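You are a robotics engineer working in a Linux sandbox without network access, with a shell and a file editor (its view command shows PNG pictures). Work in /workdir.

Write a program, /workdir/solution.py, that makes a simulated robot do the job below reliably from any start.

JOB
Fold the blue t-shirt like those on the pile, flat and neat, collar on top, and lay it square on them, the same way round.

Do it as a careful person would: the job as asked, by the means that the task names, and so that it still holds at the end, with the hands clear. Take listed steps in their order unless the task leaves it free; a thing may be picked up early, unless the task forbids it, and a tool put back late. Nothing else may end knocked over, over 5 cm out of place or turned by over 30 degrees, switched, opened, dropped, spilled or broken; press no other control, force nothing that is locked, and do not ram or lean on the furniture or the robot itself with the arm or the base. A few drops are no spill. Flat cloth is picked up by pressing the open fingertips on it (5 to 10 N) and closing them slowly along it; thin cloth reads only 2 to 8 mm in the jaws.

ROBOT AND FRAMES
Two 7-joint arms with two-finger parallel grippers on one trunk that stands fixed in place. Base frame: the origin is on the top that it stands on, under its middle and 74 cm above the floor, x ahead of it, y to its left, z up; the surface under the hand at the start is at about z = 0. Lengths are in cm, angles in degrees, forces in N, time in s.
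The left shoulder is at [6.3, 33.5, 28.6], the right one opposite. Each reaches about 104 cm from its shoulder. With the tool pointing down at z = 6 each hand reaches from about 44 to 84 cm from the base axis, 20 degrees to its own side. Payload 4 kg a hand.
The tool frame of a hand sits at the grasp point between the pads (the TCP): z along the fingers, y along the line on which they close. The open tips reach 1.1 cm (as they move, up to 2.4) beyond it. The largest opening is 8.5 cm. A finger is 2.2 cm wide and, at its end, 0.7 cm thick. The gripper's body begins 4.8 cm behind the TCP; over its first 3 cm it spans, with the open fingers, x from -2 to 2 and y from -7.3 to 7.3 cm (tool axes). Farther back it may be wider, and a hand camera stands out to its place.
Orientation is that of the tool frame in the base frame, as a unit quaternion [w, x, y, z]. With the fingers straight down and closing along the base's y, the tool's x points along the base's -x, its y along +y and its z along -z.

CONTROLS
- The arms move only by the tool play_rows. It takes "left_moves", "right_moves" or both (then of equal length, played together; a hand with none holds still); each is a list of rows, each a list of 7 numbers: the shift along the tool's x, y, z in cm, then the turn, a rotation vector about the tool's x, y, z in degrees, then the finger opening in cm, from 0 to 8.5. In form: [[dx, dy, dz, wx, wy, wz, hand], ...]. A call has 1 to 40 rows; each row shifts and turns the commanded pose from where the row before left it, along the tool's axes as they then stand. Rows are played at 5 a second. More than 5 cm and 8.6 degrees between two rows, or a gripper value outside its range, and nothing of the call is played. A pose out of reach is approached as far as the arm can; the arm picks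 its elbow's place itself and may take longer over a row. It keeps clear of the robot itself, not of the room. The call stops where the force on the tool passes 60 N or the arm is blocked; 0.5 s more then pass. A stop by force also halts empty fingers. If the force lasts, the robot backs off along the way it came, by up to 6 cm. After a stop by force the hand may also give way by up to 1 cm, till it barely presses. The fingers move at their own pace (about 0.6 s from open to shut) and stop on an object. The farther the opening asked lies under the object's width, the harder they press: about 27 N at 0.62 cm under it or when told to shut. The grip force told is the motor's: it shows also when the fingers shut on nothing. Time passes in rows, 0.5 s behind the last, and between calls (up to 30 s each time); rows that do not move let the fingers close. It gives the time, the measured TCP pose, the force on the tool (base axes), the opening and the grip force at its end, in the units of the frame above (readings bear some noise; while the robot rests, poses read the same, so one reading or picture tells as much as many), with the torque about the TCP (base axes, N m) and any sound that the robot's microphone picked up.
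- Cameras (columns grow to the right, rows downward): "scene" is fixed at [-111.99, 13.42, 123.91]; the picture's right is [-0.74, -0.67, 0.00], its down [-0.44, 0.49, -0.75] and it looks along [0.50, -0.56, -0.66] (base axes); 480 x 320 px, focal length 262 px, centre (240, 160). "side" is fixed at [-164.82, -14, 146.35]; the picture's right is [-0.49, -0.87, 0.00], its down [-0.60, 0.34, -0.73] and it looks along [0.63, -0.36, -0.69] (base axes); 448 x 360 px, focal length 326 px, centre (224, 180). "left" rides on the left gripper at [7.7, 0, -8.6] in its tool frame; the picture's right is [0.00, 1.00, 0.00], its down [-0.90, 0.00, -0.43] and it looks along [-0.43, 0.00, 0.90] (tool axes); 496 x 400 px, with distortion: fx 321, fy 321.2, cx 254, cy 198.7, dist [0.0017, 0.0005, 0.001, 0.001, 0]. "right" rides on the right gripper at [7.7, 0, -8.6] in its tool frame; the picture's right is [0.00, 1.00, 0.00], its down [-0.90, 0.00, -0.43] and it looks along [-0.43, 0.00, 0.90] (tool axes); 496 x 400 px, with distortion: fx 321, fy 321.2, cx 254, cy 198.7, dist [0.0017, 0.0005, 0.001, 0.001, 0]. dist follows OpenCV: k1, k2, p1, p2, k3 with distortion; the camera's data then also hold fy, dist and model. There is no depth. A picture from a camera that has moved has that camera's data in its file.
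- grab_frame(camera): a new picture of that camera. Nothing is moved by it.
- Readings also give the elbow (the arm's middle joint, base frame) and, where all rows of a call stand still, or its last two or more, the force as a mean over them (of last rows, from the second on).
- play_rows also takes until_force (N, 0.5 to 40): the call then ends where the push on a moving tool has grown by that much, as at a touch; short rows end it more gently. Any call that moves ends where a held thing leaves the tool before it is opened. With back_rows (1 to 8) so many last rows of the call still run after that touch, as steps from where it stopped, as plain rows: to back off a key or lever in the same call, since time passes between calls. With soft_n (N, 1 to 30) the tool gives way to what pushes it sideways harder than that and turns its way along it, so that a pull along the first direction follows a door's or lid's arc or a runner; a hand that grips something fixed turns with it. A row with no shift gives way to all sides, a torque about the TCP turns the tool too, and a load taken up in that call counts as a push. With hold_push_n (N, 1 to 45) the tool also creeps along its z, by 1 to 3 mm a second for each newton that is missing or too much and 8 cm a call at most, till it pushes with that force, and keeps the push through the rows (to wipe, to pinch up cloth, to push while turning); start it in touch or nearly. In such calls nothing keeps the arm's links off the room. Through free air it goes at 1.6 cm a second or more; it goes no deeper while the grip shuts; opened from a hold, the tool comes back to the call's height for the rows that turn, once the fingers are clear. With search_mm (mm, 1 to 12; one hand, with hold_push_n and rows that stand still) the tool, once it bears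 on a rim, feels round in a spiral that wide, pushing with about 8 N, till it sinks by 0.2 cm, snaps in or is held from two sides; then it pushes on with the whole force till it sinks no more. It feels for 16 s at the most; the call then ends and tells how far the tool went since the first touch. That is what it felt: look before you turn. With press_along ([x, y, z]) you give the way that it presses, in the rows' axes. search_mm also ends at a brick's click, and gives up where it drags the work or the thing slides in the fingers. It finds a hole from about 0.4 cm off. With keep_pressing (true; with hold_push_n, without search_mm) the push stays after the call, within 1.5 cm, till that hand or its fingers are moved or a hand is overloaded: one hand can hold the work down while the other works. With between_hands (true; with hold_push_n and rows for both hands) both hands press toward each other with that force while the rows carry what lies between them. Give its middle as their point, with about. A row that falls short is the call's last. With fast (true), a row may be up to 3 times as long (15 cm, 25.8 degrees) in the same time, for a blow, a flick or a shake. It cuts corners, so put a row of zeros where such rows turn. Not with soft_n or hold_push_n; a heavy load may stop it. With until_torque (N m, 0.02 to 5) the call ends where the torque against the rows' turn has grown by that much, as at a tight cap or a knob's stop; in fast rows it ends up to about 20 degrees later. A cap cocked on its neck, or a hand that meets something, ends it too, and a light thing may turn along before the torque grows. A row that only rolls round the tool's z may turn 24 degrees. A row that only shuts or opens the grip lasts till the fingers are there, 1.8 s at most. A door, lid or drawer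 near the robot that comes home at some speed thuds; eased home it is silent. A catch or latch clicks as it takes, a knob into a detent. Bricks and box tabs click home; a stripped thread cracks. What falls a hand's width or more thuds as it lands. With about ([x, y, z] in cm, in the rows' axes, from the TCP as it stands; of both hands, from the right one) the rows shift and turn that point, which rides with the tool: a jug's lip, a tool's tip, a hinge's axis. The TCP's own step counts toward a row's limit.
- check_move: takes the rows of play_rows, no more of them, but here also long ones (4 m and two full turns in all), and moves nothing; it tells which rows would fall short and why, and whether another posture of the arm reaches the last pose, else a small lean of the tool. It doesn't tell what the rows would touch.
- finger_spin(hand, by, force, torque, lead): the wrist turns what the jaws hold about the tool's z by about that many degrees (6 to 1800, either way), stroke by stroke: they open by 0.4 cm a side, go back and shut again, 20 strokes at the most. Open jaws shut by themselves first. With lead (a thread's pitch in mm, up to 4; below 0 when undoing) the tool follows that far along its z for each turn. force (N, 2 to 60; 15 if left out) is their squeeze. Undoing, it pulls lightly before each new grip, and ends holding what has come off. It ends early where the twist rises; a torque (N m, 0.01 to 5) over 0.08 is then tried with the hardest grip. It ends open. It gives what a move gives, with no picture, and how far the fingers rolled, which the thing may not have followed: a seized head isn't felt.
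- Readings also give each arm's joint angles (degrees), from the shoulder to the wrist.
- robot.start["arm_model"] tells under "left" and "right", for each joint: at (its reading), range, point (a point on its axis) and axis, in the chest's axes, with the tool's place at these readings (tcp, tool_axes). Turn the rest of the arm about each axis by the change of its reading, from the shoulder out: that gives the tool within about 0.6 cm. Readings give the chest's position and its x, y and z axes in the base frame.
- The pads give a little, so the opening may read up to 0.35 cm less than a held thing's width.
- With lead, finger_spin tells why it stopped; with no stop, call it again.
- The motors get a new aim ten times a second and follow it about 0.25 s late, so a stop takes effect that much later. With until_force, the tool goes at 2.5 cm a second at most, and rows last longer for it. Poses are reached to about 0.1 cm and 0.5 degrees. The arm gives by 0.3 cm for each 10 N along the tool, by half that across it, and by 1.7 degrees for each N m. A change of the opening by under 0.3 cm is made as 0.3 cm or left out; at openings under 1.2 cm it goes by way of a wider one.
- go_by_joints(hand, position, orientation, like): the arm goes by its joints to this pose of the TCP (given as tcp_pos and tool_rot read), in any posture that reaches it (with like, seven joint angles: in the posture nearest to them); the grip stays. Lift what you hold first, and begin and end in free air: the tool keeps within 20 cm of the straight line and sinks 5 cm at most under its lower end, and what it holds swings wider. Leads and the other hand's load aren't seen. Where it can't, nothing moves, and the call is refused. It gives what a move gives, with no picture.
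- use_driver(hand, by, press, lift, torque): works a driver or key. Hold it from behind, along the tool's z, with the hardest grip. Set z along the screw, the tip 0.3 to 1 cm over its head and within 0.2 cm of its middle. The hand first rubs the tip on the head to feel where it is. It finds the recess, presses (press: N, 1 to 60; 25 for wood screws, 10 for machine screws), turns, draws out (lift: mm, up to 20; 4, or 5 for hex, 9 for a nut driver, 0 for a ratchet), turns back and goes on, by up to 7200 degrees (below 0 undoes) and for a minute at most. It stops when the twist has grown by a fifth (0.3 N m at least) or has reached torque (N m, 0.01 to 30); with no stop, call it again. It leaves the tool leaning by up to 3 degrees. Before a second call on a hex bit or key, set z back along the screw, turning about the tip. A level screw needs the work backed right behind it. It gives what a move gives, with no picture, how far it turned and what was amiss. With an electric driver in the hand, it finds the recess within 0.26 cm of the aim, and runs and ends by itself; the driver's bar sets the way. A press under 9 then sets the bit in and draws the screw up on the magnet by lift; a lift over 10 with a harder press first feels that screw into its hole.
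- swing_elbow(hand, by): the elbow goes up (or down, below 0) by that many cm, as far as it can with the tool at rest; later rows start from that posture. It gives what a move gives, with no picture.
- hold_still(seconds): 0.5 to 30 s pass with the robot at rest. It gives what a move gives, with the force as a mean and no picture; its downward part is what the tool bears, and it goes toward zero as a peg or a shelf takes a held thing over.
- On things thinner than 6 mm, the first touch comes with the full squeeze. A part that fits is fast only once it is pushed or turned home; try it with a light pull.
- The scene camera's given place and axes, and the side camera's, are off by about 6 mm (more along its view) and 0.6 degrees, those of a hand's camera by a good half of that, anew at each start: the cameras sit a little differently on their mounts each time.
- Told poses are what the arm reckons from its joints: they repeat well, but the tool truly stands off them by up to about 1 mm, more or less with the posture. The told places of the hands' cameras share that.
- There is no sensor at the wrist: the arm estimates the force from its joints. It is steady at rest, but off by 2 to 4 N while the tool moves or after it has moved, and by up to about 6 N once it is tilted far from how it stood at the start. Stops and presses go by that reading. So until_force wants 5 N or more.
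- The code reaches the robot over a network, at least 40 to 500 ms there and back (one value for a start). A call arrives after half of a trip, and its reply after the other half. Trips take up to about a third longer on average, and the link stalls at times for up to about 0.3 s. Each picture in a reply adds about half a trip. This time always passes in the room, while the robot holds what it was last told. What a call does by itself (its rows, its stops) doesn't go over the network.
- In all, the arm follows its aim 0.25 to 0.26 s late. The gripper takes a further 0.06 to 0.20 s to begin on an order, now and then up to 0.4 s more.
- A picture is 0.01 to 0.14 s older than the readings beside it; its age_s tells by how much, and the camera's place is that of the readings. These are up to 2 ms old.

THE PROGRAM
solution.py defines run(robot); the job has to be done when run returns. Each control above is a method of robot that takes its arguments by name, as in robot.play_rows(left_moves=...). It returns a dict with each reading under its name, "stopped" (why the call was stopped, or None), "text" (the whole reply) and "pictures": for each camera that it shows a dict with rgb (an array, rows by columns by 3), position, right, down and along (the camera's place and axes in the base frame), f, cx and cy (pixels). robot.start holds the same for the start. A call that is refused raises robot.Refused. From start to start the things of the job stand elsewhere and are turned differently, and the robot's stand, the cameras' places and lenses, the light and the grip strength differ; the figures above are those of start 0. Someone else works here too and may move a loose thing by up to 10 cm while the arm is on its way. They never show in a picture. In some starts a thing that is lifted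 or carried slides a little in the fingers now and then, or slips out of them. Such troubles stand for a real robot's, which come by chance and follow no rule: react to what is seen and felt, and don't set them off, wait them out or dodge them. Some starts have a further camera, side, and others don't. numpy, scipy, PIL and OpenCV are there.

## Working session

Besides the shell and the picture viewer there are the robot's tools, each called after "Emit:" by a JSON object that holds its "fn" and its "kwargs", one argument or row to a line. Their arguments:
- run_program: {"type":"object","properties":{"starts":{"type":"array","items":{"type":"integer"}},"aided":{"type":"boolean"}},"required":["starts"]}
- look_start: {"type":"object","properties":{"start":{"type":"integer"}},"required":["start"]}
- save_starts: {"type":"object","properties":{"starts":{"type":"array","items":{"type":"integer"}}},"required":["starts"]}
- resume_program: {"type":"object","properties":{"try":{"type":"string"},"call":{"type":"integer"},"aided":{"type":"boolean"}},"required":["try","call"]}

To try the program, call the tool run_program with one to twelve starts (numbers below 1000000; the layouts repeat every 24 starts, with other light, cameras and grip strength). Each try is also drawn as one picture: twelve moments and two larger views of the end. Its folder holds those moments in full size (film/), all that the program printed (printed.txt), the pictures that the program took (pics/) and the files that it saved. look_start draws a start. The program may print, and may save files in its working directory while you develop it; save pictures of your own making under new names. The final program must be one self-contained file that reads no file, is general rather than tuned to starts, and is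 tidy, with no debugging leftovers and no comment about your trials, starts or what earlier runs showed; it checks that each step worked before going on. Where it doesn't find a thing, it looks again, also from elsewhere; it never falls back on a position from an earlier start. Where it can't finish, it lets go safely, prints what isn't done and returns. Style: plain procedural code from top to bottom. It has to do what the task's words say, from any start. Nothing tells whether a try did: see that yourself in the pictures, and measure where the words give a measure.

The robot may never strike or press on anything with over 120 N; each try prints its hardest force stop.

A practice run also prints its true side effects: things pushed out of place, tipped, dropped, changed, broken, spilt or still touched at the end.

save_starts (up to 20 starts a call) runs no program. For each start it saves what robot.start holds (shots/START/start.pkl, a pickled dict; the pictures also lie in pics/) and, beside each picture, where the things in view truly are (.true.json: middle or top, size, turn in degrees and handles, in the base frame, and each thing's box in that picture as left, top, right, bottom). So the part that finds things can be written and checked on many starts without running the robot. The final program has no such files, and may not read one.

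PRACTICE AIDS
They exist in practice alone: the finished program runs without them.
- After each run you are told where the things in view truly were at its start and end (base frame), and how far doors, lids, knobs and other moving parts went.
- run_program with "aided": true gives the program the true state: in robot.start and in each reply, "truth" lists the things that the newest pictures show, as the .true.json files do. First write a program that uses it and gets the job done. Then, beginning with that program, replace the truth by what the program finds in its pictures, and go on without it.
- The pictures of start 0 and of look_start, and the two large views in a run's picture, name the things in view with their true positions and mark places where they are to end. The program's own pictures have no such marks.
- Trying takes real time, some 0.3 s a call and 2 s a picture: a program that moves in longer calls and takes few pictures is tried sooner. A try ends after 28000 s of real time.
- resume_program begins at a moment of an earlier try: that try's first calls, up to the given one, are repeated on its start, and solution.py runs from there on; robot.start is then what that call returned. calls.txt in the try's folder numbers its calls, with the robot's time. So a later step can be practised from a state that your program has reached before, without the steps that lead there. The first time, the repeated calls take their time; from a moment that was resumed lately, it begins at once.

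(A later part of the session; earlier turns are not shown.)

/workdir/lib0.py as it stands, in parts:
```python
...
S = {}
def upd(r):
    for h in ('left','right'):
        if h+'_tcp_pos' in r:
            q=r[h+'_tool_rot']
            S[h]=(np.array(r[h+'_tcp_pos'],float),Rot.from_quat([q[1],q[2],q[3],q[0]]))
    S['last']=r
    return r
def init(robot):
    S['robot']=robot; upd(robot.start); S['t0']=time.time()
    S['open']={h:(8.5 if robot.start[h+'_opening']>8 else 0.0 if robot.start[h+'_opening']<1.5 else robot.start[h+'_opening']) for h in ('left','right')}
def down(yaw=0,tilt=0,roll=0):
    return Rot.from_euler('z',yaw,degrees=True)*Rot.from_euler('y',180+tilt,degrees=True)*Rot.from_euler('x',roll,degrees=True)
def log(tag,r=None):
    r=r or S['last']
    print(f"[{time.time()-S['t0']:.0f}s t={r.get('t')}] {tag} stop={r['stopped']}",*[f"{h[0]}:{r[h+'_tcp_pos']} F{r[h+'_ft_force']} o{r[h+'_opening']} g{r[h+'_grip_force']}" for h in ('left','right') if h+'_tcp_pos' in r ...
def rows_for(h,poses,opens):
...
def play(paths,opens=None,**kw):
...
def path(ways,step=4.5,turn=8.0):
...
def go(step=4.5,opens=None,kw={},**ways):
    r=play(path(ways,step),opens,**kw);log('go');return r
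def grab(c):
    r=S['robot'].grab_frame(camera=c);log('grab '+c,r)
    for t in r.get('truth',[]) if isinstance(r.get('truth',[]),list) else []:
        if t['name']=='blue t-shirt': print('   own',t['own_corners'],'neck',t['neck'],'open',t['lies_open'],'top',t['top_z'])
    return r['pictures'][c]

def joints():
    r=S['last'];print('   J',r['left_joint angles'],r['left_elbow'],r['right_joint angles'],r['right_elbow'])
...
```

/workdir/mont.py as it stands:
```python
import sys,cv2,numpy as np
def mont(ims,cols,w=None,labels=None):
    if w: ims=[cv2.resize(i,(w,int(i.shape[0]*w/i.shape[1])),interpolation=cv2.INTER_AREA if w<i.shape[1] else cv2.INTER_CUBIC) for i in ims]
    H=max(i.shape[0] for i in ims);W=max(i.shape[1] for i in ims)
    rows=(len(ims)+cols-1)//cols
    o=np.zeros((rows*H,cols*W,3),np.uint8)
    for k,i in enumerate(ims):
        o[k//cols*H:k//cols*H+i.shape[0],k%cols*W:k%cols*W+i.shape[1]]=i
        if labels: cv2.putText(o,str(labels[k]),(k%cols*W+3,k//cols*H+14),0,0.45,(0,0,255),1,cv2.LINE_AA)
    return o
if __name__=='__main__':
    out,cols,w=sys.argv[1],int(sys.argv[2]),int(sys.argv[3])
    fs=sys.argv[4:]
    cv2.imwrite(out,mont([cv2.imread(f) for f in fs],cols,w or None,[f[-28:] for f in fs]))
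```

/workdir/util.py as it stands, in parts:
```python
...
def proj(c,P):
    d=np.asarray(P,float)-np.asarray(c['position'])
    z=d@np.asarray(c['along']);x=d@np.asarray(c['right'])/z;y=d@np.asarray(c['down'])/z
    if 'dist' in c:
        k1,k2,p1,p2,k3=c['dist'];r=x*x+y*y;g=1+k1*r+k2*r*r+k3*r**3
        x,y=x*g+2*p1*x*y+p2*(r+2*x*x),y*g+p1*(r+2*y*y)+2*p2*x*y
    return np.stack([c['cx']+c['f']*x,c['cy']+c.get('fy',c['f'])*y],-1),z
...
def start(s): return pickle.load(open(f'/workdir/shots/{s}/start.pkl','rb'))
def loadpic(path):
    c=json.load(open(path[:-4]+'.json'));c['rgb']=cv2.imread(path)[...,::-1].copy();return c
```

View /workdir/v/a.png

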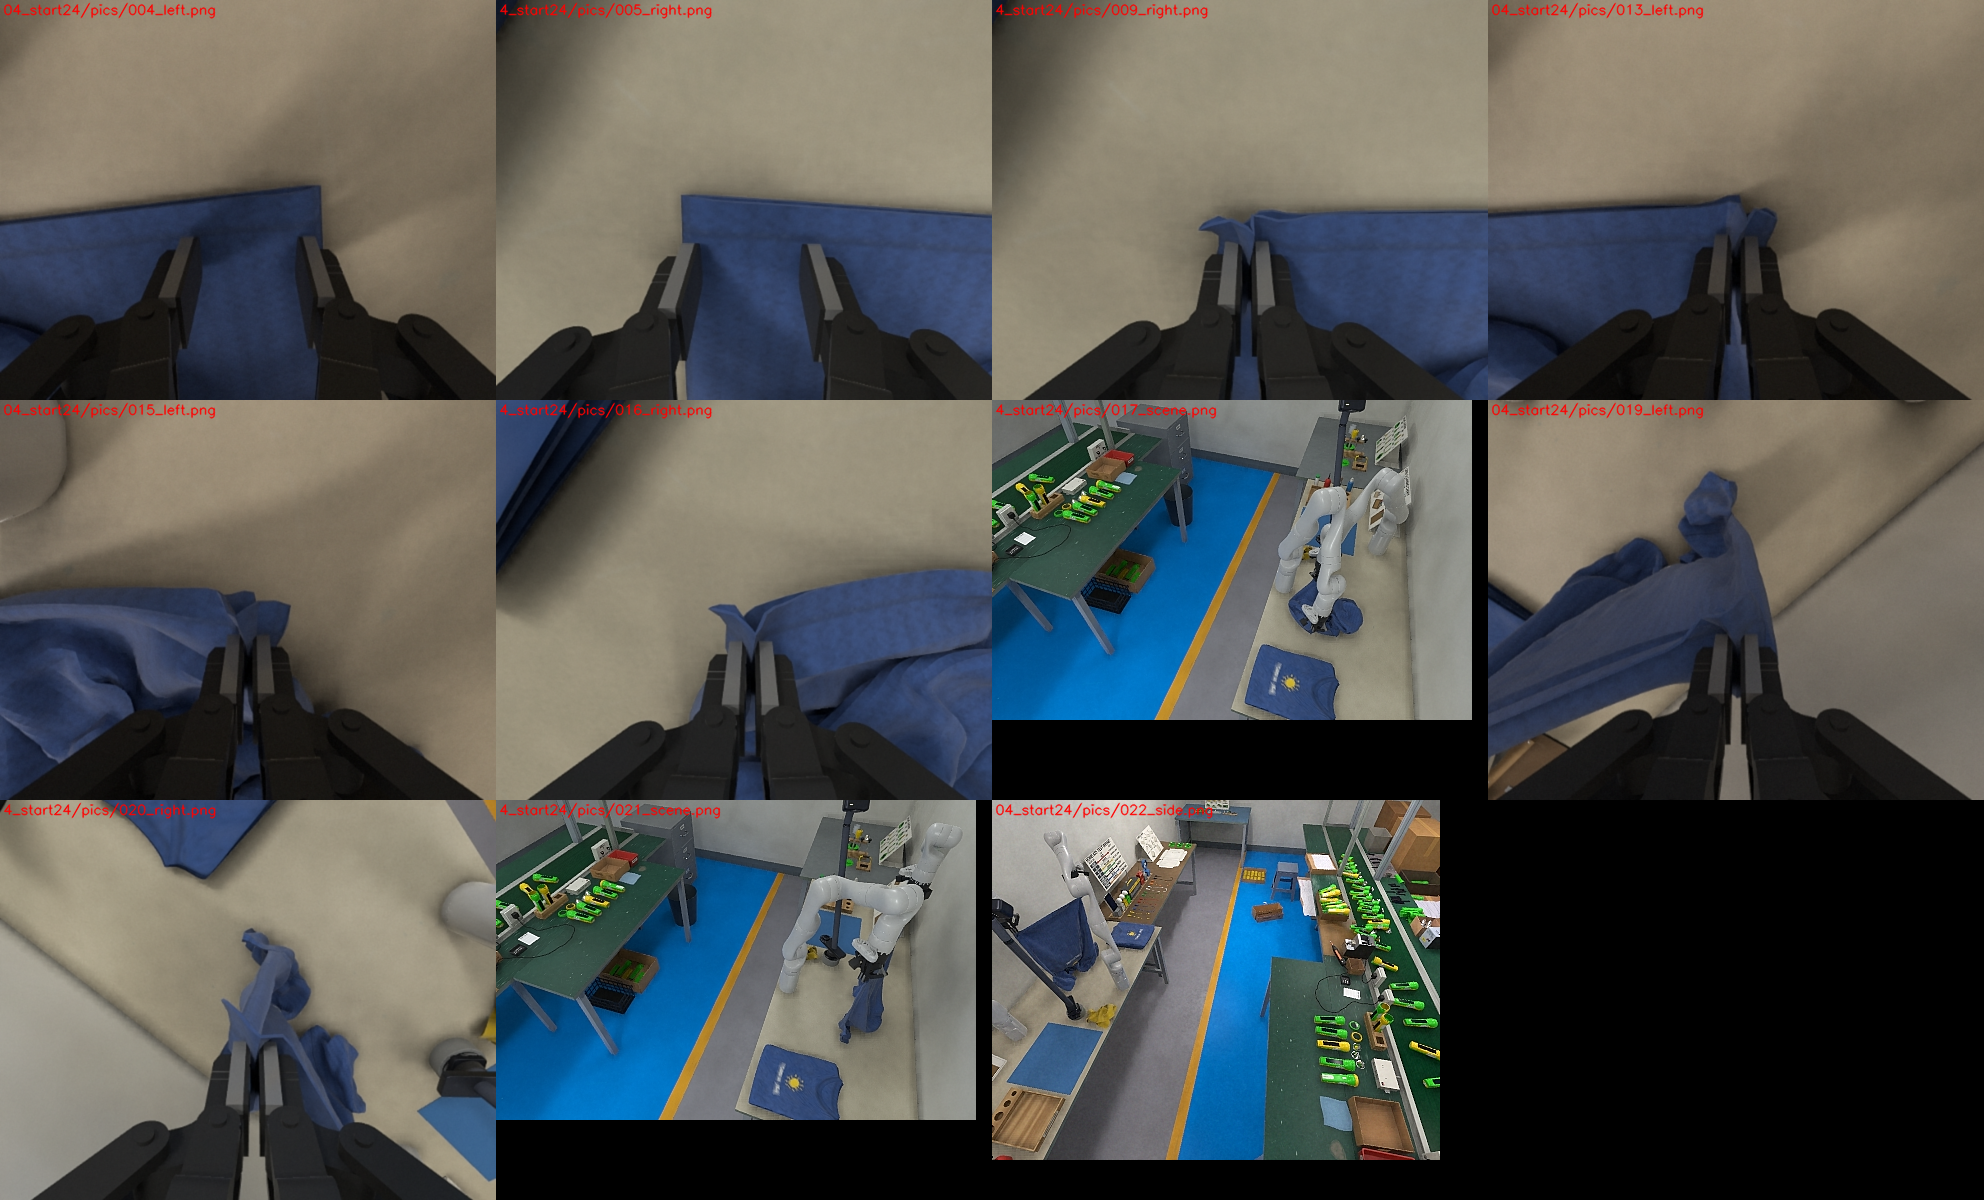

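```bash
cd /workdir; cat > walltest.py <<'E'
from util import *
def wall_line(cams):
    # dark thin line on the z=0 plane
    pts=[]
    for c in cams:
        g=cv2.GaussianBlur(c['rgb'].astype(np.float32).mean(2),(0,0),1.2)
        bh=cv2.morphologyEx(g,cv2.MORPH_CLOSE,cv2.getStructuringElement(cv2.MORPH_ELLIPSE,(15,15)))
        rel=1-g/np.maximum(bh,1)
        rgb=cv2.GaussianBlur(c['rgb'].astype(np.float32),(0,0),2)
        ok=(rel>0.08)&(bh>70)&(rgb[...,2]<rgb[...,0]*1.15)
        v,u=np.nonzero(ok)
        d=np.outer((u-c['cx'])/c['f'],c['right'])+np.outer((v-c['cy'])/c['f'],c['down'])+c['along']
        P=c['position']-d*(c['position'][2]/d[:,2:])
        pts.append(np.c_[P[:,:2],rel[ok]])
    return np.vstack(pts)
out={}
for s in range(24):
    d=start(s);T=json.load(open(f'shots/{s}/pics/000_scene.true.json'))['things']
    pile=[t for t in T if t['name'].startswith('folded') and t['centre'][2]>2][0];sh=T[0]
    p=wall_line([d['pictures']['left'],d['pictures']['right']])
    best=(0,)
    for a in np.arange(pile['yaw']+90-10,pile['yaw']+90+10,.25):
        n=np.array([np.cos(np.radians(a)),np.sin(np.radians(a))]);q=p[:,:2]@n-np.array(pile['centre'][:2])@n
        h,e=np.histogram(q,np.arange(30,60,.25),weights=p[:,2]);h=np.convolve(h,[1,1,1],'same')
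        if h.max()>best[0]:best=(h.max(),a,e[h.argmax()]+.125+np.array(pile['centre'][:2])@n)
    _,a,D=best
    n=np.array([np.cos(np.radians(a)),np.sin(np.radians(a))]);t=np.array([-n[1],n[0]]);o=np.array(pile['centre'][:2])
    f=lambda q:np.round([(np.array(q[:2])-o)@t,D-np.array(q[:2])@n]).astype(int).tolist()
    out[s]=dict(a=a,D=D,pile=pile,shirt=sh)
    print(s,'wall ang %.1f D %.1f'%(a,D),'pileyaw %.0f'%(pile['yaw']+90-a),'(along,from wall): pile',f(o),'R',f([6,-33]),'pole',f([0,0]),'L',f([6,33]),'hemA',f(sh['own_corners'][0]),'hemB',f(sh['own_corners'][1]),'neck',f(sh['neck']))
pickle.dump(out,open('layouts.pkl','wb'))
E
python3 walltest.py
```

```text
0 wall ang 44.5 D 45.2 pileyaw 2 (along,from wall): pile [0, 48] R [51, 64] pole [79, 45] L [98, 18] hemA [22, 45] hemB [59, 48] neck [41, 32]
1 wall ang -0.5 D 65.2 pileyaw -2 (along,from wall): pile [0, 45] R [25, 59] pole [58, 65] L [91, 59] hemA [24, 50] hemB [61, 43] neck [40, 32]
2 wall ang 45.0 D 44.7 pileyaw -1 (along,from wall): pile [0, 49] R [56, 64] pole [83, 45] L [102, 17] hemA [20, 44] hemB [57, 45] neck [38, 30]
3 wall ang -0.2 D 65.1 pileyaw 1 (along,from wall): pile [0, 48] R [26, 59] pole [59, 65] L [92, 59] hemA [22, 46] hemB [59, 45] neck [40, 31]
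4 wall ang 45.2 D 45.3 pileyaw 3 (along,from wall): pile [0, 48] R [56, 65] pole [84, 45] L [103, 18] hemA [19, 45] hemB [56, 45] neck [37, 30]
5 wall ang 45.0 D 44.2 pileyaw -3 (along,from wall): pile [0, 47] R [55, 63] pole [83, 44] L [102, 17] hemA [24, 52] hemB [59, 42] neck [37, 33]
6 wall ang 45.2 D 45.1 pileyaw 1 (along,from wall): pile [0, 49] R [51, 64] pole [79, 45] L [98, 17] hemA [22, 42] hemB [59, 45] neck [42, 29]
7 wall ang 44.8 D 44.9 pileyaw 1 (along,from wall): pile [0, 49] R [31, 64] pole [58, 45] L [78, 17] hemA [21, 46] hemB [57, 51] neck [41, 34]
8 wall ang 0.0 D 64.5 pileyaw 1 (along,from wall): pile [0, 48] R [26, 58] pole [59, 64] L [92, 58] hemA [26, 46] hemB [63, 48] neck [45, 33]
9 wall ang 45.2 D 44.1 pileyaw 1 (along,from wall): pile [0, 46] R [56, 63] pole [84, 44] L [102, 16] hemA [23, 46] hemB [60, 46] neck [41, 32]
10 wall ang -0.2 D 65.2 pileyaw 0 (along,from wall): pile [0, 47] R [26, 59] pole [59, 65] L [92, 59] hemA [25, 46] hemB [62, 48] neck [44, 33]
11 wall ang 44.8 D 45.1 pileyaw 2 (along,from wall): pile [0, 43] R [51, 64] pole [79, 45] L [98, 18] hemA [21, 51] hemB [58, 47] neck [38, 34]
12 wall ang 45.2 D 44.4 pileyaw 1 (along,from wall): pile [0, 48] R [51, 64] pole [79, 44] L [98, 17] hemA [22, 46] hemB [59, 47] neck [41, 32]
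13 wall ang 45.0 D 44.7 pileyaw 0 (along,from wall): pile [0, 42] R [51, 64] pole [79, 45] L [98, 17] hemA [22, 47] hemB [59, 45] neck [40, 31]
14 wall ang 45.2 D 44.8 pileyaw -1 (along,from wall): pile [0, 47] R [51, 64] pole [79, 45] L [98, 17] hemA [20, 49] hemB [57, 48] neck [38, 34]
15 wall ang 0.0 D 64.5 pileyaw 2 (along,from wall): pile [0, 41] R [26, 59] pole [59, 65] L [92, 59] hemA [22, 43] hemB [59, 47] neck [42, 30]
16 wall ang 45.0 D 45.4 pileyaw -2 (along,from wall): pile [0, 40] R [51, 64] pole [78, 45] L [97, 18] hemA [22, 48] hemB [59, 45] neck [39, 32]
17 wall ang 0.0 D 64.9 pileyaw 1 (along,from wall): pile [0, 47] R [26, 59] pole [59, 65] L [92, 59] hemA [25, 48] hemB [62, 51] neck [45, 35]
18 wall ang 45.0 D 44.3 pileyaw 0 (along,from wall): pile [0, 46] R [51, 63] pole [78, 44] L [98, 17] hemA [21, 45] hemB [58, 46] neck [40, 31]
19 wall ang 44.8 D 44.6 pileyaw 0 (along,from wall): pile [0, 43] R [51, 64] pole [78, 45] L [97, 17] hemA [20, 49] hemB [57, 49] neck [39, 35]
20 wall ang 0.5 D 64.2 pileyaw 0 (along,from wall): pile [0, 47] R [27, 58] pole [60, 64] L [93, 58] hemA [22, 44] hemB [59, 44] neck [40, 30]
21 wall ang 0.5 D 64.8 pileyaw 0 (along,from wall): pile [0, 49] R [26, 59] pole [59, 65] L [92, 59] hemA [23, 44] hemB [59, 47] neck [42, 31]
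22 wall ang 44.8 D 44.6 pileyaw 1 (along,from wall): pile [0, 48] R [51, 64] pole [79, 45] L [98, 17] hemA [22, 46] hemB [59, 45] neck [40, 31]
23 wall ang 45.2 D 44.6 pileyaw 2 (along,from wall): pile [0, 48] R [51, 64] pole [79, 45] L [98, 17] hemA [22, 50] hemB [58, 46] neck [38, 34]
```

```bash
cd /workdir
python3 - <<'E'
from util import *
# pole top by intersecting rays with the x=y=0 axis
for s,px in [(0,(40,90)),(7,(45,58)),(10,(118,80)),(15,(307,35)),(17,(312,22))]:
    c=start(s)['pictures']['scene']
    d=(px[0]-c['cx'])/c['f']*c['right']+(px[1]-c['cy'])/c['f']*c['down']+c['along']
    t=-(c['position'][:2]@d[:2])/(d[:2]@d[:2]);print(s,c['position']+t*d)
E
python3 - <<'E'
s=open('/workdir/lib0.py').read()
s+='''
SH={'left':np.array([6.,33.,28.6]),'right':np.array([6.,-33.,28.6])}
TB={}
def table(ang,D,pile):
    n=np.array([np.cos(np.radians(ang)),np.sin(np.radians(ang)),0]);t=np.array([-n[1],n[0],0])
    TB.update(n=n,t=t,D=D,u0=np.array([*pile[:2],0])@t,ang=ang)
def T(u,w,z): return TB['t']*(u+TB['u0'])+TB['n']*(TB['D']-w)+[0,0,z]
def UW(p): p=np.array(p,float);return np.array([p@TB['t']-TB['u0'],TB['D']-p@TB['n'],p[2]]).round(1).tolist()
def segd(a,b):
    d=(b-a)[:,:2];t=np.clip(-(a[:,:2]*d).sum(1)/np.maximum((d*d).sum(1),1e-6),0,1)
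    return np.linalg.norm(a[:,:2]+t[:,None]*d,axis=1)
def lean(h,p,pref=None):
    th,az=np.meshgrid(np.radians(np.arange(0,101,2.5)),np.radians(np.arange(0,360,5)));th=th.ravel();az=az.ravel()
    z=np.c_[np.sin(th)*np.cos(az),np.sin(th)*np.sin(az),-np.cos(th)]
    W=p-31*z;v=W-SH[h];d=np.linalg.norm(v,axis=1);e=v/d[:,None];dc=np.clip(d,11,73.4)
    a=(42.1**2-31.4**2+dc**2)/(2*dc);up=np.array([0,0,1.])-e*e[:,2:];up/=np.maximum(np.linalg.norm(up,axis=1),1e-6)[:,None]
    E=SH[h]+e*a[:,None]+up*np.sqrt(np.maximum(42.1**2-a*a,0))[:,None]
    f=(W-E)/np.linalg.norm(W-E,axis=1)[:,None];q6=np.degrees(np.arccos(np.clip((f*z).sum(1),-1,1)))
    m=lambda x:np.maximum(x,0)**2
    c=(np.degrees(th)/10)**2*.3+4*m(d-69)+4*m(28-d)+.3*m(q6-105)+.1*m(20-q6)+m(12-np.hypot(v[:,0],v[:,1]))*.5
    for X,r in ((W,10),(E,10),(p-14*z,9)): c+=3*m(r-(TB['D']-X@TB['n']))
    P=np.tile(p,(len(z),1))
    c+=2*m(12-segd(E,W))+2*m(12-segd(W,P-8*z))
    if pref is not None: c+=10*((z-pref)**2).sum(1)
    i=c.argmin()
    return Rot.from_rotvec(th[i]*np.array([np.sin(az[i]),-np.cos(az[i]),0]))
def P(h,u,w,z,yaw,pref=None):
    p=T(u,w,z);return (p,lean(h,p,pref)*down(yaw+TB['ang']))
def both(ways,yl,yr,**k):
    return go(left=[P('left',*a,yl) for a,b in ways],right=[P('right',*b,yr) for a,b in ways],**k)
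def hold(s):
    r=upd(S['robot'].hold_still(seconds=s));log('hold')
'''
s=s.replace("""print('   own',t['own_corners'],'neck',t['neck']""","""print('   own',[UW(c) for c in t['own_corners']],'neck',UW(t['neck'])""").replace("{r[h+'_tcp_pos']} F","{UW(r[h+'_tcp_pos'])} F")
open('/workdir/lib0.py','w').write(s)
E
cat lib0.py > solution.py; cat >> solution.py <<'E'
def run(robot):
    table(45,45,(53.4,-58.2));init(robot)
    both([((64,25,60),(20,30,60)),((64,22,72),(20,22,72)),((64,22,88),(20,22,88))],-45,45);joints()
    hold(1)
    grab('scene');grab('side');grab('left');grab('right')
    both([((64,10,80),(20,10,80)),((64,10,72),(20,10,72)),((64,20,58),(20,20,58)),((64,32,46),(20,32,46)),((64,44,34),(20,44,34))],-45,45);joints()
    grab('scene');grab('side');grab('left');grab('right')
E
python3 -c "
from solution import *
table(45,45,(53.4,-58.2))
for h,a in [('left',(64,25,60)),('left',(64,22,72)),('left',(64,22,88)),('left',(64,10,72)),('left',(64,44,34)),('right',(20,30,60)),('right',(20,22,88)),('right',(20,10,80)),('right',(20,44,34))]:
    z=P(h,*a,0)[1].apply([0,0,1]);print(h,a,np.round([z@TB['t'],-z@TB['n'],z[2]],2))
"; cat runs/004_start24/calls.txt | tail -6
```

```text
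0 [-0.51306636 -3.40034936 80.31758631]
7 [-0.25511855 -3.17569693 81.61416967]
10 [-11.45640598  -6.80392152  81.69740417]
15 [-13.7330422    3.65679571  82.39957112]
17 [-13.39549009   1.10633048  83.42786547]
left (64, 25, 60) [-0.33  0.09 -0.94]
left (64, 22, 72) [-0.62  0.17 -0.77]
left (64, 22, 88) [-0.93 -0.25 -0.26]
left (64, 10, 72) [-0.64 -0.06 -0.77]
left (64, 44, 34) [ 0.05  0.07 -1.  ]
right (20, 30, 60) [-0.27 -0.27 -0.92]
right (20, 22, 88) [-0.7  -0.7  -0.17]
right (20, 10, 80) [-0.48 -0.83 -0.3 ]
right (20, 44, 34) [ 0. -0. -1.]
14 21.7 s grab_frame
15 25.0 s play_rows
16 25.1 s grab_frame
17 25.3 s grab_frame
18 25.4 s grab_frame
19 25.6 s grab_frame
```

Emit:
{"fn": "resume_program", "kwargs": {
  "try": "004_start24",
  "call": 15,
  "aided": true
}}

```text
start 24: the program ran to its end; ended at 37 s after 11 calls; force stops 0; side effects: works tee is still touched; picture: runs/005_start24/film.png
truly, at the start (base frame, cm): blue t-shirt middle [32.8, -20.2, 3.3], its own corners (two of the hem, then the upper outer ends) [[40.0, -40.8, 0.2], [12.1, -16.6, 0.2], [34.7, -7.3, 0.1], [42.3, -17.0, 0.1]], the middle of its top edge [35.7, -17.9, 7.3], 25% lying open; folded blue t-shirt middle [53.4, -58.2, 2.9], turned -44.0 degrees; folded blue t-shirt middle [54.3, -56.6, 0.9], turned -46.0 degrees
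truly, at the end (base frame, cm): blue t-shirt middle [35.6, -17.6, 8.0], its own corners (two of the hem, then the upper outer ends) [[42.4, -43.2, 30.0], [10.6, -10.3, 29.8], [30.4, 10.3, 1.8], [62.8, -26.5, 0.9]], the middle of its top edge [50.1, -2.6, 0.2], 48% lying open; folded blue t-shirt middle [53.4, -58.2, 2.9], turned -44.0 degrees; folded blue t-shirt middle [54.3, -56.6, 0.9], turned -46.0 degrees; duster middle [-10.6, -12.3, 1.7], its own corners [[-10.7, -4.7, 0.1], [-3.1, -5.6, 1.1], [-14.5, -18.3, 0.1], [-21.3, -11.6, 0.1]], 24% lying open
[31s t=28.2] go stop=None l:[64.0, 22.0, 87.9] F[1.1, -3.8, -0.2] o0.32 g30.0 r:[20.0, 21.8, 87.9] F[0.1, 0.8, 0.4] o0.32 g9.3
   J [49.7, -8.6, -35.0, 40.9, 49.2, 87.7, 120.3] [2.21, 38.48, 70.08] [15.3, 1.9, -4.4, 41.6, 22.7, 59.4, -105.2] [7.42, -33.21, 70.61]
[40s t=29.8] hold stop=None l:[64.0, 22.0, 87.9] F[0.4, -2.6, 0.4] o0.32 g29.9 r:[20.0, 21.9, 88.0] F[-0.6, 0.8, -0.1] o0.32 g9.5
[41s t=None] grab scene stop=None
   own [[15.6, 20.9, 87.9], [60.8, 21.8, 84.9], [63.8, 15.6, 35.9], [15.8, 17.4, 35.2]] neck [41.6, 18.4, 25.2] open 0.1 top 88.9
[43s t=None] grab side stop=None
   own [[15.6, 20.9, 87.9], [60.8, 21.8, 84.9], [63.5, 15.4, 35.9], [15.8, 16.5, 35.2]] neck [41.5, 18.5, 25.2] open 0.1 top 88.9
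[44s t=None] grab left stop=None
   own [[15.6, 20.9, 87.9], [60.8, 21.8, 84.9], [63.3, 15.2, 35.9], [16.1, 15.8, 35.2]] neck [41.5, 18.5, 25.2] open 0.11 top 88.9
[46s t=None] grab right stop=None
   own [[15.6, 20.9, 87.9], [60.8, 21.8, 84.9], [63.1, 15.0, 35.9], [16.5, 15.3, 35.2]] neck [41.5, 18.5, 25.2] open 0.11 top 88.9
[84s t=36.0] go stop=None l:[63.7, 43.8, 34.1] F[1.3, -2.0, 0.2] o0.32 g30.0 r:[20.0, 44.0, 33.9] F[-0.8, 0.6, 0.4] o0.28 g8.5
   J [70.1, 17.0, -12.7, 80.7, -0.8, 82.1, 98.0] [10.71, 21.79, 68.9] [-10.1, 8.5, 3.0, 91.3, -0.6, 80.3, -77.0] [11.99, -34.6, 70.18]
[86s t=None] grab scene stop=None
   own [[18.3, 45.6, 30.0], [64.1, 44.8, 29.9], [64.7, 16.2, 1.8], [15.8, 19.3, 0.9]] neck [41.6, 11.4, 0.2] open 0.48 top 32.7
[87s t=None] grab side stop=None
   own [[18.3, 45.6, 30.0], [64.1, 44.8, 29.9], [64.7, 16.2, 1.8], [15.8, 19.3, 0.9]] neck [41.6, 11.4, 0.2] open 0.48 top 32.7
[89s t=None] grab left stop=None
   own [[18.3, 45.6, 30.0], [64.1, 44.8, 29.9], [64.7, 16.2, 1.8], [15.8, 19.3, 0.9]] neck [41.6, 11.4, 0.2] open 0.48 top 32.7
[91s t=None] grab right stop=None
   own [[18.4, 45.6, 30.0], [64.1, 44.8, 29.8], [64.7, 16.2, 1.8], [15.8, 19.3, 0.9]] neck [41.6, 11.4, 0.2] open 0.48 top 32.7
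```

```bash
cd /workdir; cat > show.py <<'E'
import sys,glob,os,cv2,numpy as np,json
from util import *
# show.py run cols [first] [last]: scene/side pictures are cropped to the work area
run=sorted(glob.glob(f'runs/{sys.argv[1]}*'))[-1];cols=int(sys.argv[2])
fs=sorted(glob.glob(run+'/pics/*.png'));fs=[f for f in fs if not os.path.basename(f).startswith('000')]
a=int(sys.argv[3]) if len(sys.argv)>3 else 0;b=int(sys.argv[4]) if len(sys.argv)>4 else 9999
fs=[f for f in fs if a<=int(os.path.basename(f)[:3])<=b]
if len(sys.argv)>5: fs=[f for f in fs if any(k in os.path.basename(f) for k in sys.argv[5].split(','))]
ims=[]
for f in fs:
    c=loadpic(f);im=c['rgb'][...,::-1]
    if 'dist' not in c:
        uv,z=proj(c,[35,-22,25]);r=c['f']*58/z;s=400/(2*r)
        im=cv2.warpAffine(np.ascontiguousarray(im),np.array([[s,0,248-s*uv[0]],[0,s,200-s*uv[1]]]),(496,400),flags=cv2.INTER_CUBIC)
    ims.append(np.ascontiguousarray(im))
cv2.imwrite('v/a.png',mont(ims,cols,int(os.environ.get('W',400)),[os.path.basename(f) for f in fs]))
E
python3 show.py 005 4
```

```text
(no output)
```

View /workdir/v/a.png

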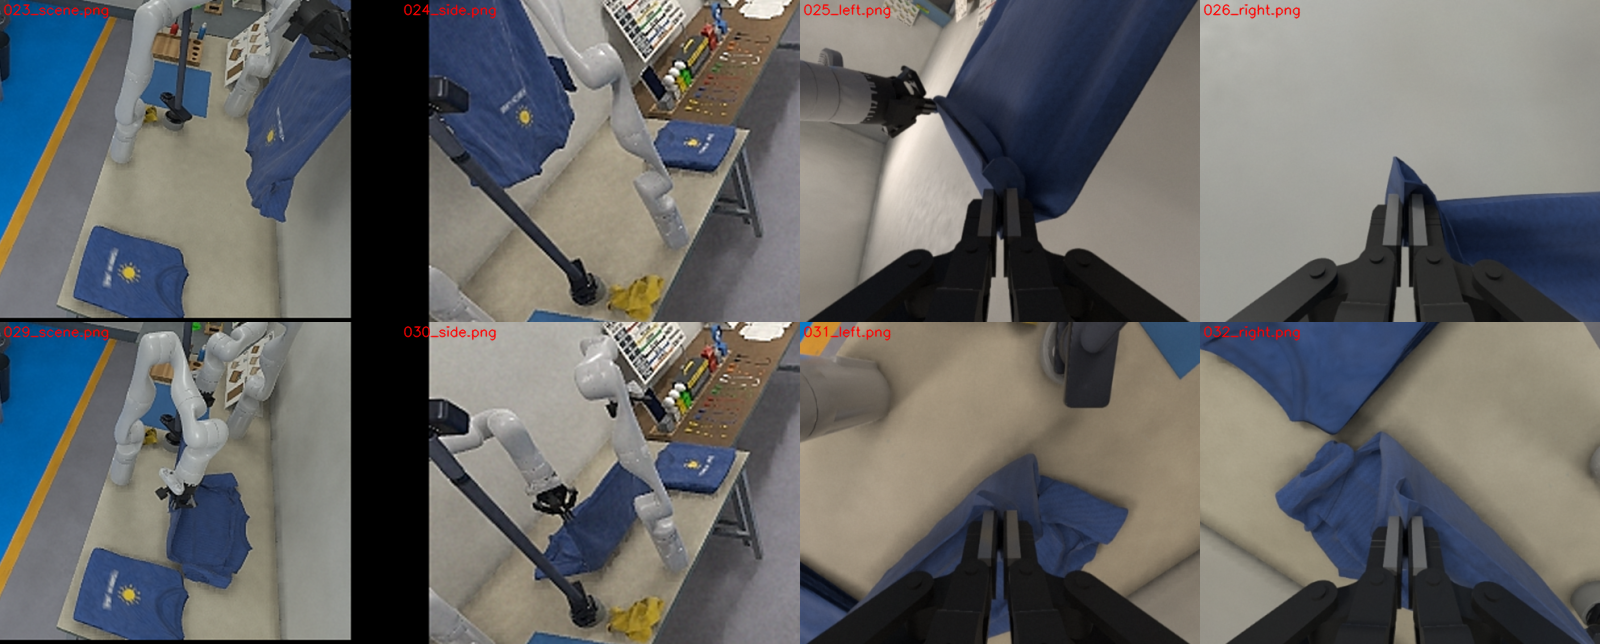

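```bash
cd /workdir; cat runs/005_start24/calls.txt | tail -7; cat >> lib0.py <<'E'
def look(h,u,w,z,yaw):
    # camera above (u,w) at height z, looking as near straight down as the arm allows
    R=down(yaw+TB['ang'],25)
    p=T(u,w,z)-R.apply([7.7,0,-8.6])
    return (p,R)
E
cat lib0.py > solution.py; cat >> solution.py <<'E'
def run(robot):
    table(45,45,(53.4,-58.2));init(robot)
    both([((64,46,20),(20,46,20)),((64,40,10),(20,40,10)),((64,30,4),(20,30,4))],-45,45);joints()
    play({'left':[S['left']]*3,'right':[S['right']]*3},{'left':4,'right':4})
    both([((64,30,20),(20,30,20)),((72,20,40),(25,30,35))],-45,45);joints()
    go(right=[look('right',25,25,45,180)]);joints();grab('right')
    go(right=[look('right',42,25,60,180)]);joints();grab('right')
    go(right=[look('right',58,25,45,180)],left=[P('left',80,25,55,-45)]);joints();grab('right')
    grab('scene')
E
```

```text
20 30.2 s grab_frame
21 30.4 s grab_frame
22 36.0 s play_rows
23 36.1 s grab_frame
24 36.2 s grab_frame
25 36.4 s grab_frame
26 36.6 s grab_frame
```

Emit:
{"fn": "resume_program", "kwargs": {
  "try": "005_start24",
  "call": 22,
  "aided": true
}}

```text
start 24: the program ran to its end; ended at 52 s after 10 calls; force stops 0; side effects: none; picture: runs/006_start24/film.png
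truly, at the start (base frame, cm): blue t-shirt middle [32.8, -20.2, 3.3], its own corners (two of the hem, then the upper outer ends) [[40.0, -40.8, 0.2], [12.1, -16.6, 0.2], [34.7, -7.3, 0.1], [42.3, -17.0, 0.1]], the middle of its top edge [35.7, -17.9, 7.3], 25% lying open; folded blue t-shirt middle [53.4, -58.2, 2.9], turned -44.0 degrees; folded blue t-shirt middle [54.3, -56.6, 0.9], turned -46.0 degrees
truly, at the end (base frame, cm): blue t-shirt middle [36.7, -16.2, 1.1], its own corners (two of the hem, then the upper outer ends) [[50.3, -33.3, 1.3], [18.9, -1.5, 2.2], [30.5, 10.4, 1.6], [62.8, -26.4, 0.7]], the middle of its top edge [50.1, -2.6, 0.2], 50% lying open
[19s t=38.6] go stop=None l:[64.3, 30.1, 4.1] F[0.9, -3.6, 3.4] o0.32 g30.0 r:[20.0, 30.0, 4.1] F[-2.1, 1.3, 1.3] o0.28 g8.8
   J [60.3, 33.9, -6.7, 121.9, 8.2, 25.0, 106.2] [18.11, 12.98, 63.58] [3.1, 41.1, 1.4, 102.3, -1.7, 36.7, -90.8] [33.72, -32.11, 60.31]
[47s t=43.6] go stop=None l:[72.0, 20.0, 40.0] F[-0.6, -0.5, -0.5] o4.0 g0.1 r:[25.1, 30.0, 35.0] F[1.0, -0.8, -0.6] o4.0 g0.1
   J [43.2, -7.2, -6.1, 96.0, -0.7, 91.0, 130.8] [2.49, 37.1, 70.3] [8.1, 16.1, 0.9, 79.5, 0.1, 84.4, -97.3] [17.59, -31.9, 68.99]
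[51s t=47.8] go stop=None l:[72.0, 20.1, 40.0] F[-1.3, 0.0, 0.9] o4.0 g0.2 r:[24.9, 28.4, 34.0] F[-0.2, -0.4, 0.7] o4.0 g0.2
   J [43.3, -7.0, -6.2, 95.8, -0.5, 91.2, 130.6] [2.59, 37.01, 70.29] [-13.0, 6.4, -9.3, 99.3, -20.8, 59.0, 57.5] [10.4, -34.59, 70.4]
[52s t=None] grab right stop=None
   own [[19.8, 33.0, 1.3], [64.5, 32.7, 2.2], [64.7, 16.1, 1.6], [15.8, 19.3, 0.7]] neck [41.6, 11.4, 0.2] open 0.5 top 4.8
[54s t=49.9] go stop=None l:[72.0, 20.1, 40.0] F[-1.5, 0.0, 0.8] o4.0 g0.1 r:[42.1, 28.3, 49.1] F[1.9, -0.4, -0.2] o4.0 g0.0
   J [43.3, -7.0, -6.2, 95.8, -0.5, 91.2, 130.6] [2.59, 37.01, 70.29] [-3.6, -8.7, -20.1, 85.4, -14.7, 80.4, 27.8] [-0.61, -33.2, 70.09]
[54s t=None] grab right stop=None
   own [[19.8, 33.0, 1.3], [64.5, 32.7, 2.2], [64.7, 16.1, 1.6], [15.8, 19.3, 0.7]] neck [41.6, 11.4, 0.2] open 0.5 top 4.8
[56s t=51.9] go stop=None l:[80.2, 24.9, 55.0] F[0.3, -0.3, 1.6] o4.0 g0.0 r:[58.0, 28.4, 34.0] F[0.6, 0.5, 0.5] o4.0 g0.0
   J [47.4, -22.4, -3.1, 79.5, -10.1, 107.1, 125.2] [-4.5, 45.21, 67.49] [-2.9, -14.3, -48.0, 112.8, -13.0, 52.6, 4.1] [-4.9, -33.21, 69.2]
[56s t=None] grab right stop=None
   own [[19.8, 33.0, 1.3], [64.5, 32.7, 2.2], [64.7, 16.1, 1.6], [15.8, 19.3, 0.7]] neck [41.6, 11.4, 0.2] open 0.5 top 4.8
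[57s t=None] grab scene stop=None
   own [[19.8, 33.0, 1.3], [64.5, 32.7, 2.2], [64.7, 16.1, 1.6], [15.8, 19.3, 0.7]] neck [41.6, 11.4, 0.2] open 0.5 top 4.8
```

```bash
cd /workdir; W=660 python3 show.py 006 2
```

```text
(no output)
```

View /workdir/v/a.png

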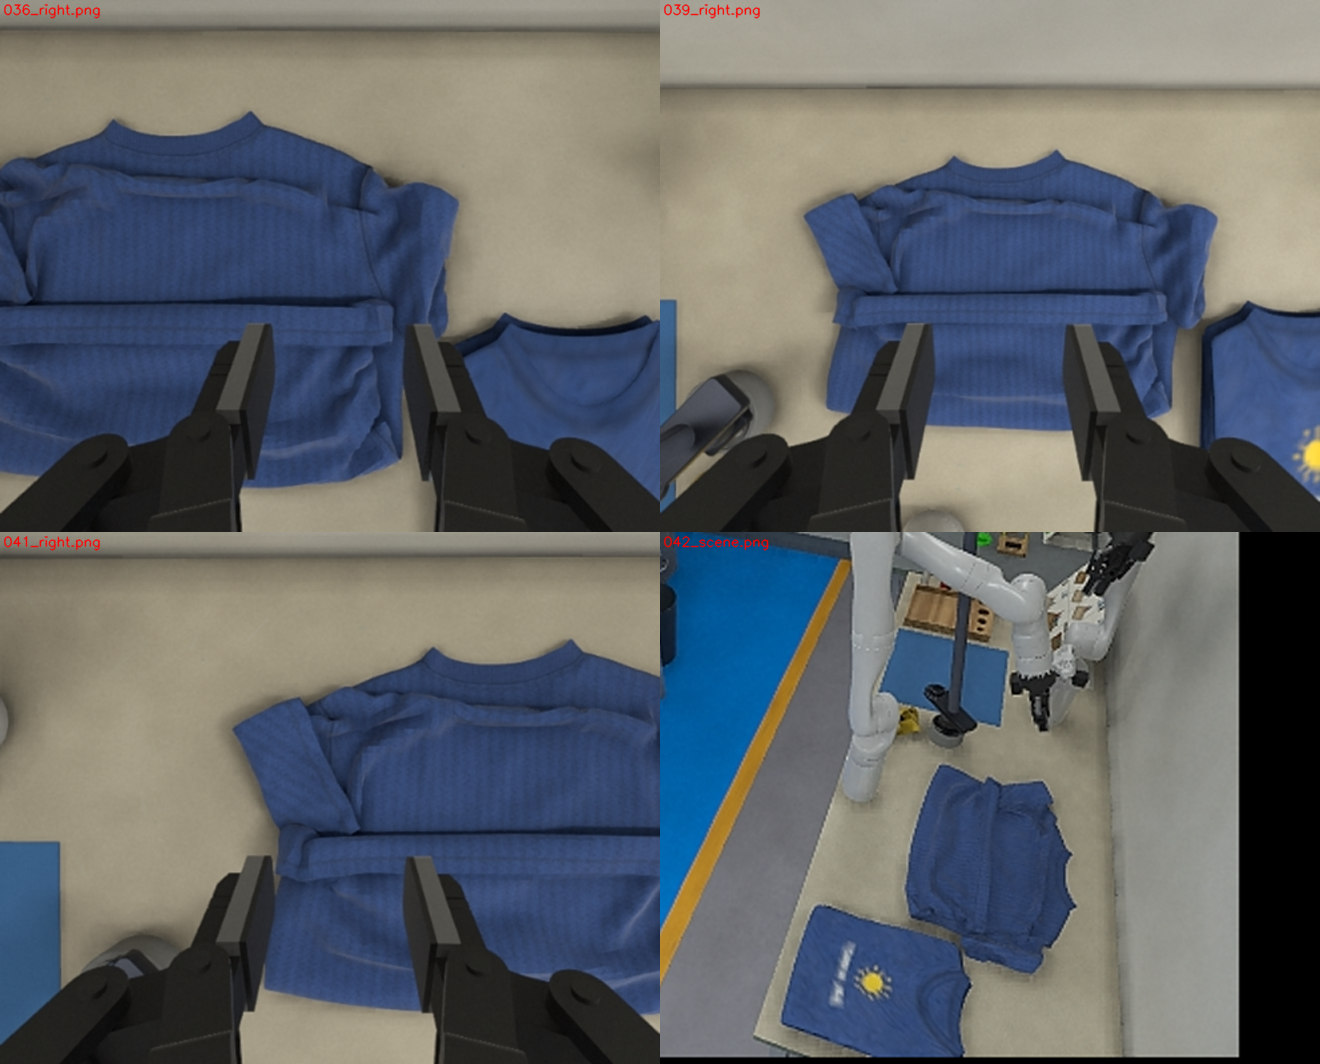

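```bash
cd /workdir; cat >> util.py <<'E'
LAY=pickle.load(open('/workdir/layouts.pkl','rb'))
def tframe(s):
    L=LAY[s%24];a=45 if L['a']>20 else 0;D=45 if a else 65
    n=np.array([np.cos(np.radians(a)),np.sin(np.radians(a)),0]);t=np.array([-n[1],n[0],0]);u0=np.array(L['pile']['centre'])@t
    return lambda u,w,z:(np.asarray(u)[...,None]+u0)*t+(D-np.asarray(w)[...,None])*n+[0,0,z]
def tortho(c,s,z=1,u0=-22,u1=90,w0=-3,w1=72,k=8,g=True):
    U,W=np.meshgrid(np.arange(u1,u0,-1/k),np.arange(w0,w1,1/k))
    uv,d=proj(c,tframe(s)(U,W,z));uv[d<1]=-1000;uv=uv.astype(np.float32)
    im=cv2.remap(np.ascontiguousarray(c['rgb'][...,::-1]),uv[...,0],uv[...,1],cv2.INTER_CUBIC)
    if g:
        for u in range(int(np.ceil(u0/10))*10,int(u1)+1,10):
            cv2.putText(im,str(u),(int((u1-u)*k)-8,12),0,.4,(0,255,255))
            for w in range(int(np.ceil(w0/10))*10,int(w1),10): cv2.drawMarker(im,(int((u1-u)*k),int((w-w0)*k)),(0,0,255),0,6)
        for w in range(int(np.ceil(w0/10))*10,int(w1),10): cv2.putText(im,str(w),(0,int((w-w0)*k)+4),0,.4,(0,255,255))
    return im
E
cat > orth.py <<'E'
import sys,glob,os
from util import *
run=sorted(glob.glob(f'runs/{sys.argv[1]}*'))[-1];s=int(run.split('start')[1]);z=float(sys.argv[2])
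fs=[glob.glob(f'{run}/pics/{int(n):03d}_*.png')[0] for n in sys.argv[3:]]
kw=eval(os.environ.get('KW','{}'))
cv2.imwrite('v/a.png',mont([tortho(loadpic(f),s,z,**kw) for f in fs],int(os.environ.get('C',min(2,len(fs)))),None,[os.path.basename(f) for f in fs]))
E
KW="dict(k=12,u0=0,u1=82,w0=0,w1=58)" python3 orth.py 006 1 39; cat runs/006*/calls.txt | tail -4
```

```text
29 50.0 s grab_frame
30 51.9 s play_rows
31 52.0 s grab_frame
32 52.1 s grab_frame
```

View /workdir/v/a.png

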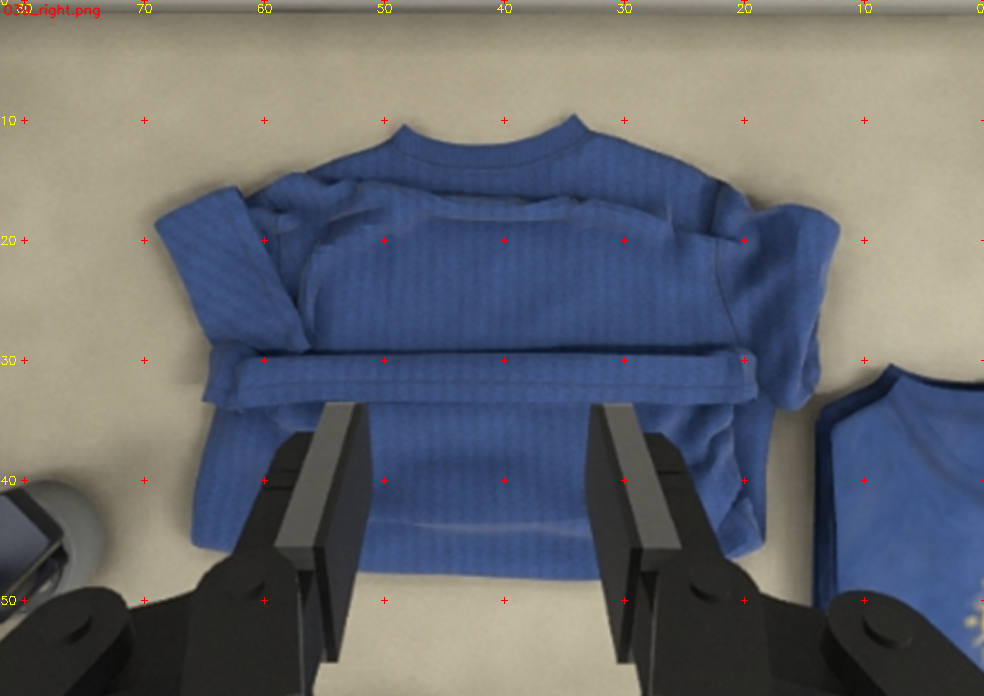

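```bash
cd /workdir; cat >> lib0.py <<'E'
def pinch2(hs,o0=4.0,force=7,n=4):
    r=upd(S['robot'].play_rows(**{h+'_moves':[[0,0,0,0,0,0,o0]]*3 for h in hs},hold_push_n=force));log('press')
    r=upd(S['robot'].play_rows(**{h+'_moves':[[0,0,0,0,0,0,o] for o in np.arange(o0-.9,1.2,-.9).tolist()+[0]] for h in hs},hold_push_n=force));log('pinch')
    for h in hs:S['open'][h]=0
def release(hs,o=2.5):
    play({h:[S[h]] for h in hs},{h:o for h in hs});log('release')
def arc(a,b,hk=0.8,n=6,z0=2.6,z1=4.0):
    a=np.array(a,float);b=np.array(b,float);r=np.linalg.norm(b-a)/2;out=[]
    for t in np.linspace(0,np.pi,n+1)[1:]:
        p=a+(b-a)*(1-np.cos(t))/2;out.append((*p,z0+(z1-z0)*t/np.pi+hk*r*np.sin(t)))
    return out
E
cat lib0.py > solution.py; cat >> solution.py <<'E'
def run(robot):
    table(45,45,(53.4,-58.2));init(robot)
    both([((70,20,35),(30,45,30)),((40,20,25),(20,44,25)),((13.5,20,12),(19.3,42,12)),((13.5,20,3.6),(19.3,42,3.6))],180,0,opens={'left':4,'right':4});joints()
    grab('left');grab('right')
    pinch2(['left','right'])
    grab('left');grab('right')
    both(list(zip(arc((13.5,20),(41.5,20)),arc((19.3,42),(36,42)))),180,0,step=3)
    grab('left');grab('right')
    release(['left','right'])
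    both([((41.5,20,16),(36,42,16)),((67,20,16),(65,42,16)),((67,20,3.6),(65,42,3.6))],180,0,opens={'left':4,'right':4});joints()
    grab('scene')
    pinch2(['left','right'])
    both(list(zip(arc((67,20),(44,20)),arc((65,42),(46,42)))),180,0,step=3)
    release(['left','right'])
    both([((44,20,16),(46,42,16)),((75,20,45),(40,42,30))],180,0);joints()
    go(right=[P('right',40,35,35,90),look('right',42,25,55,180)]);joints();grab('right');grab('scene')
E
```

```text
(no output)
```

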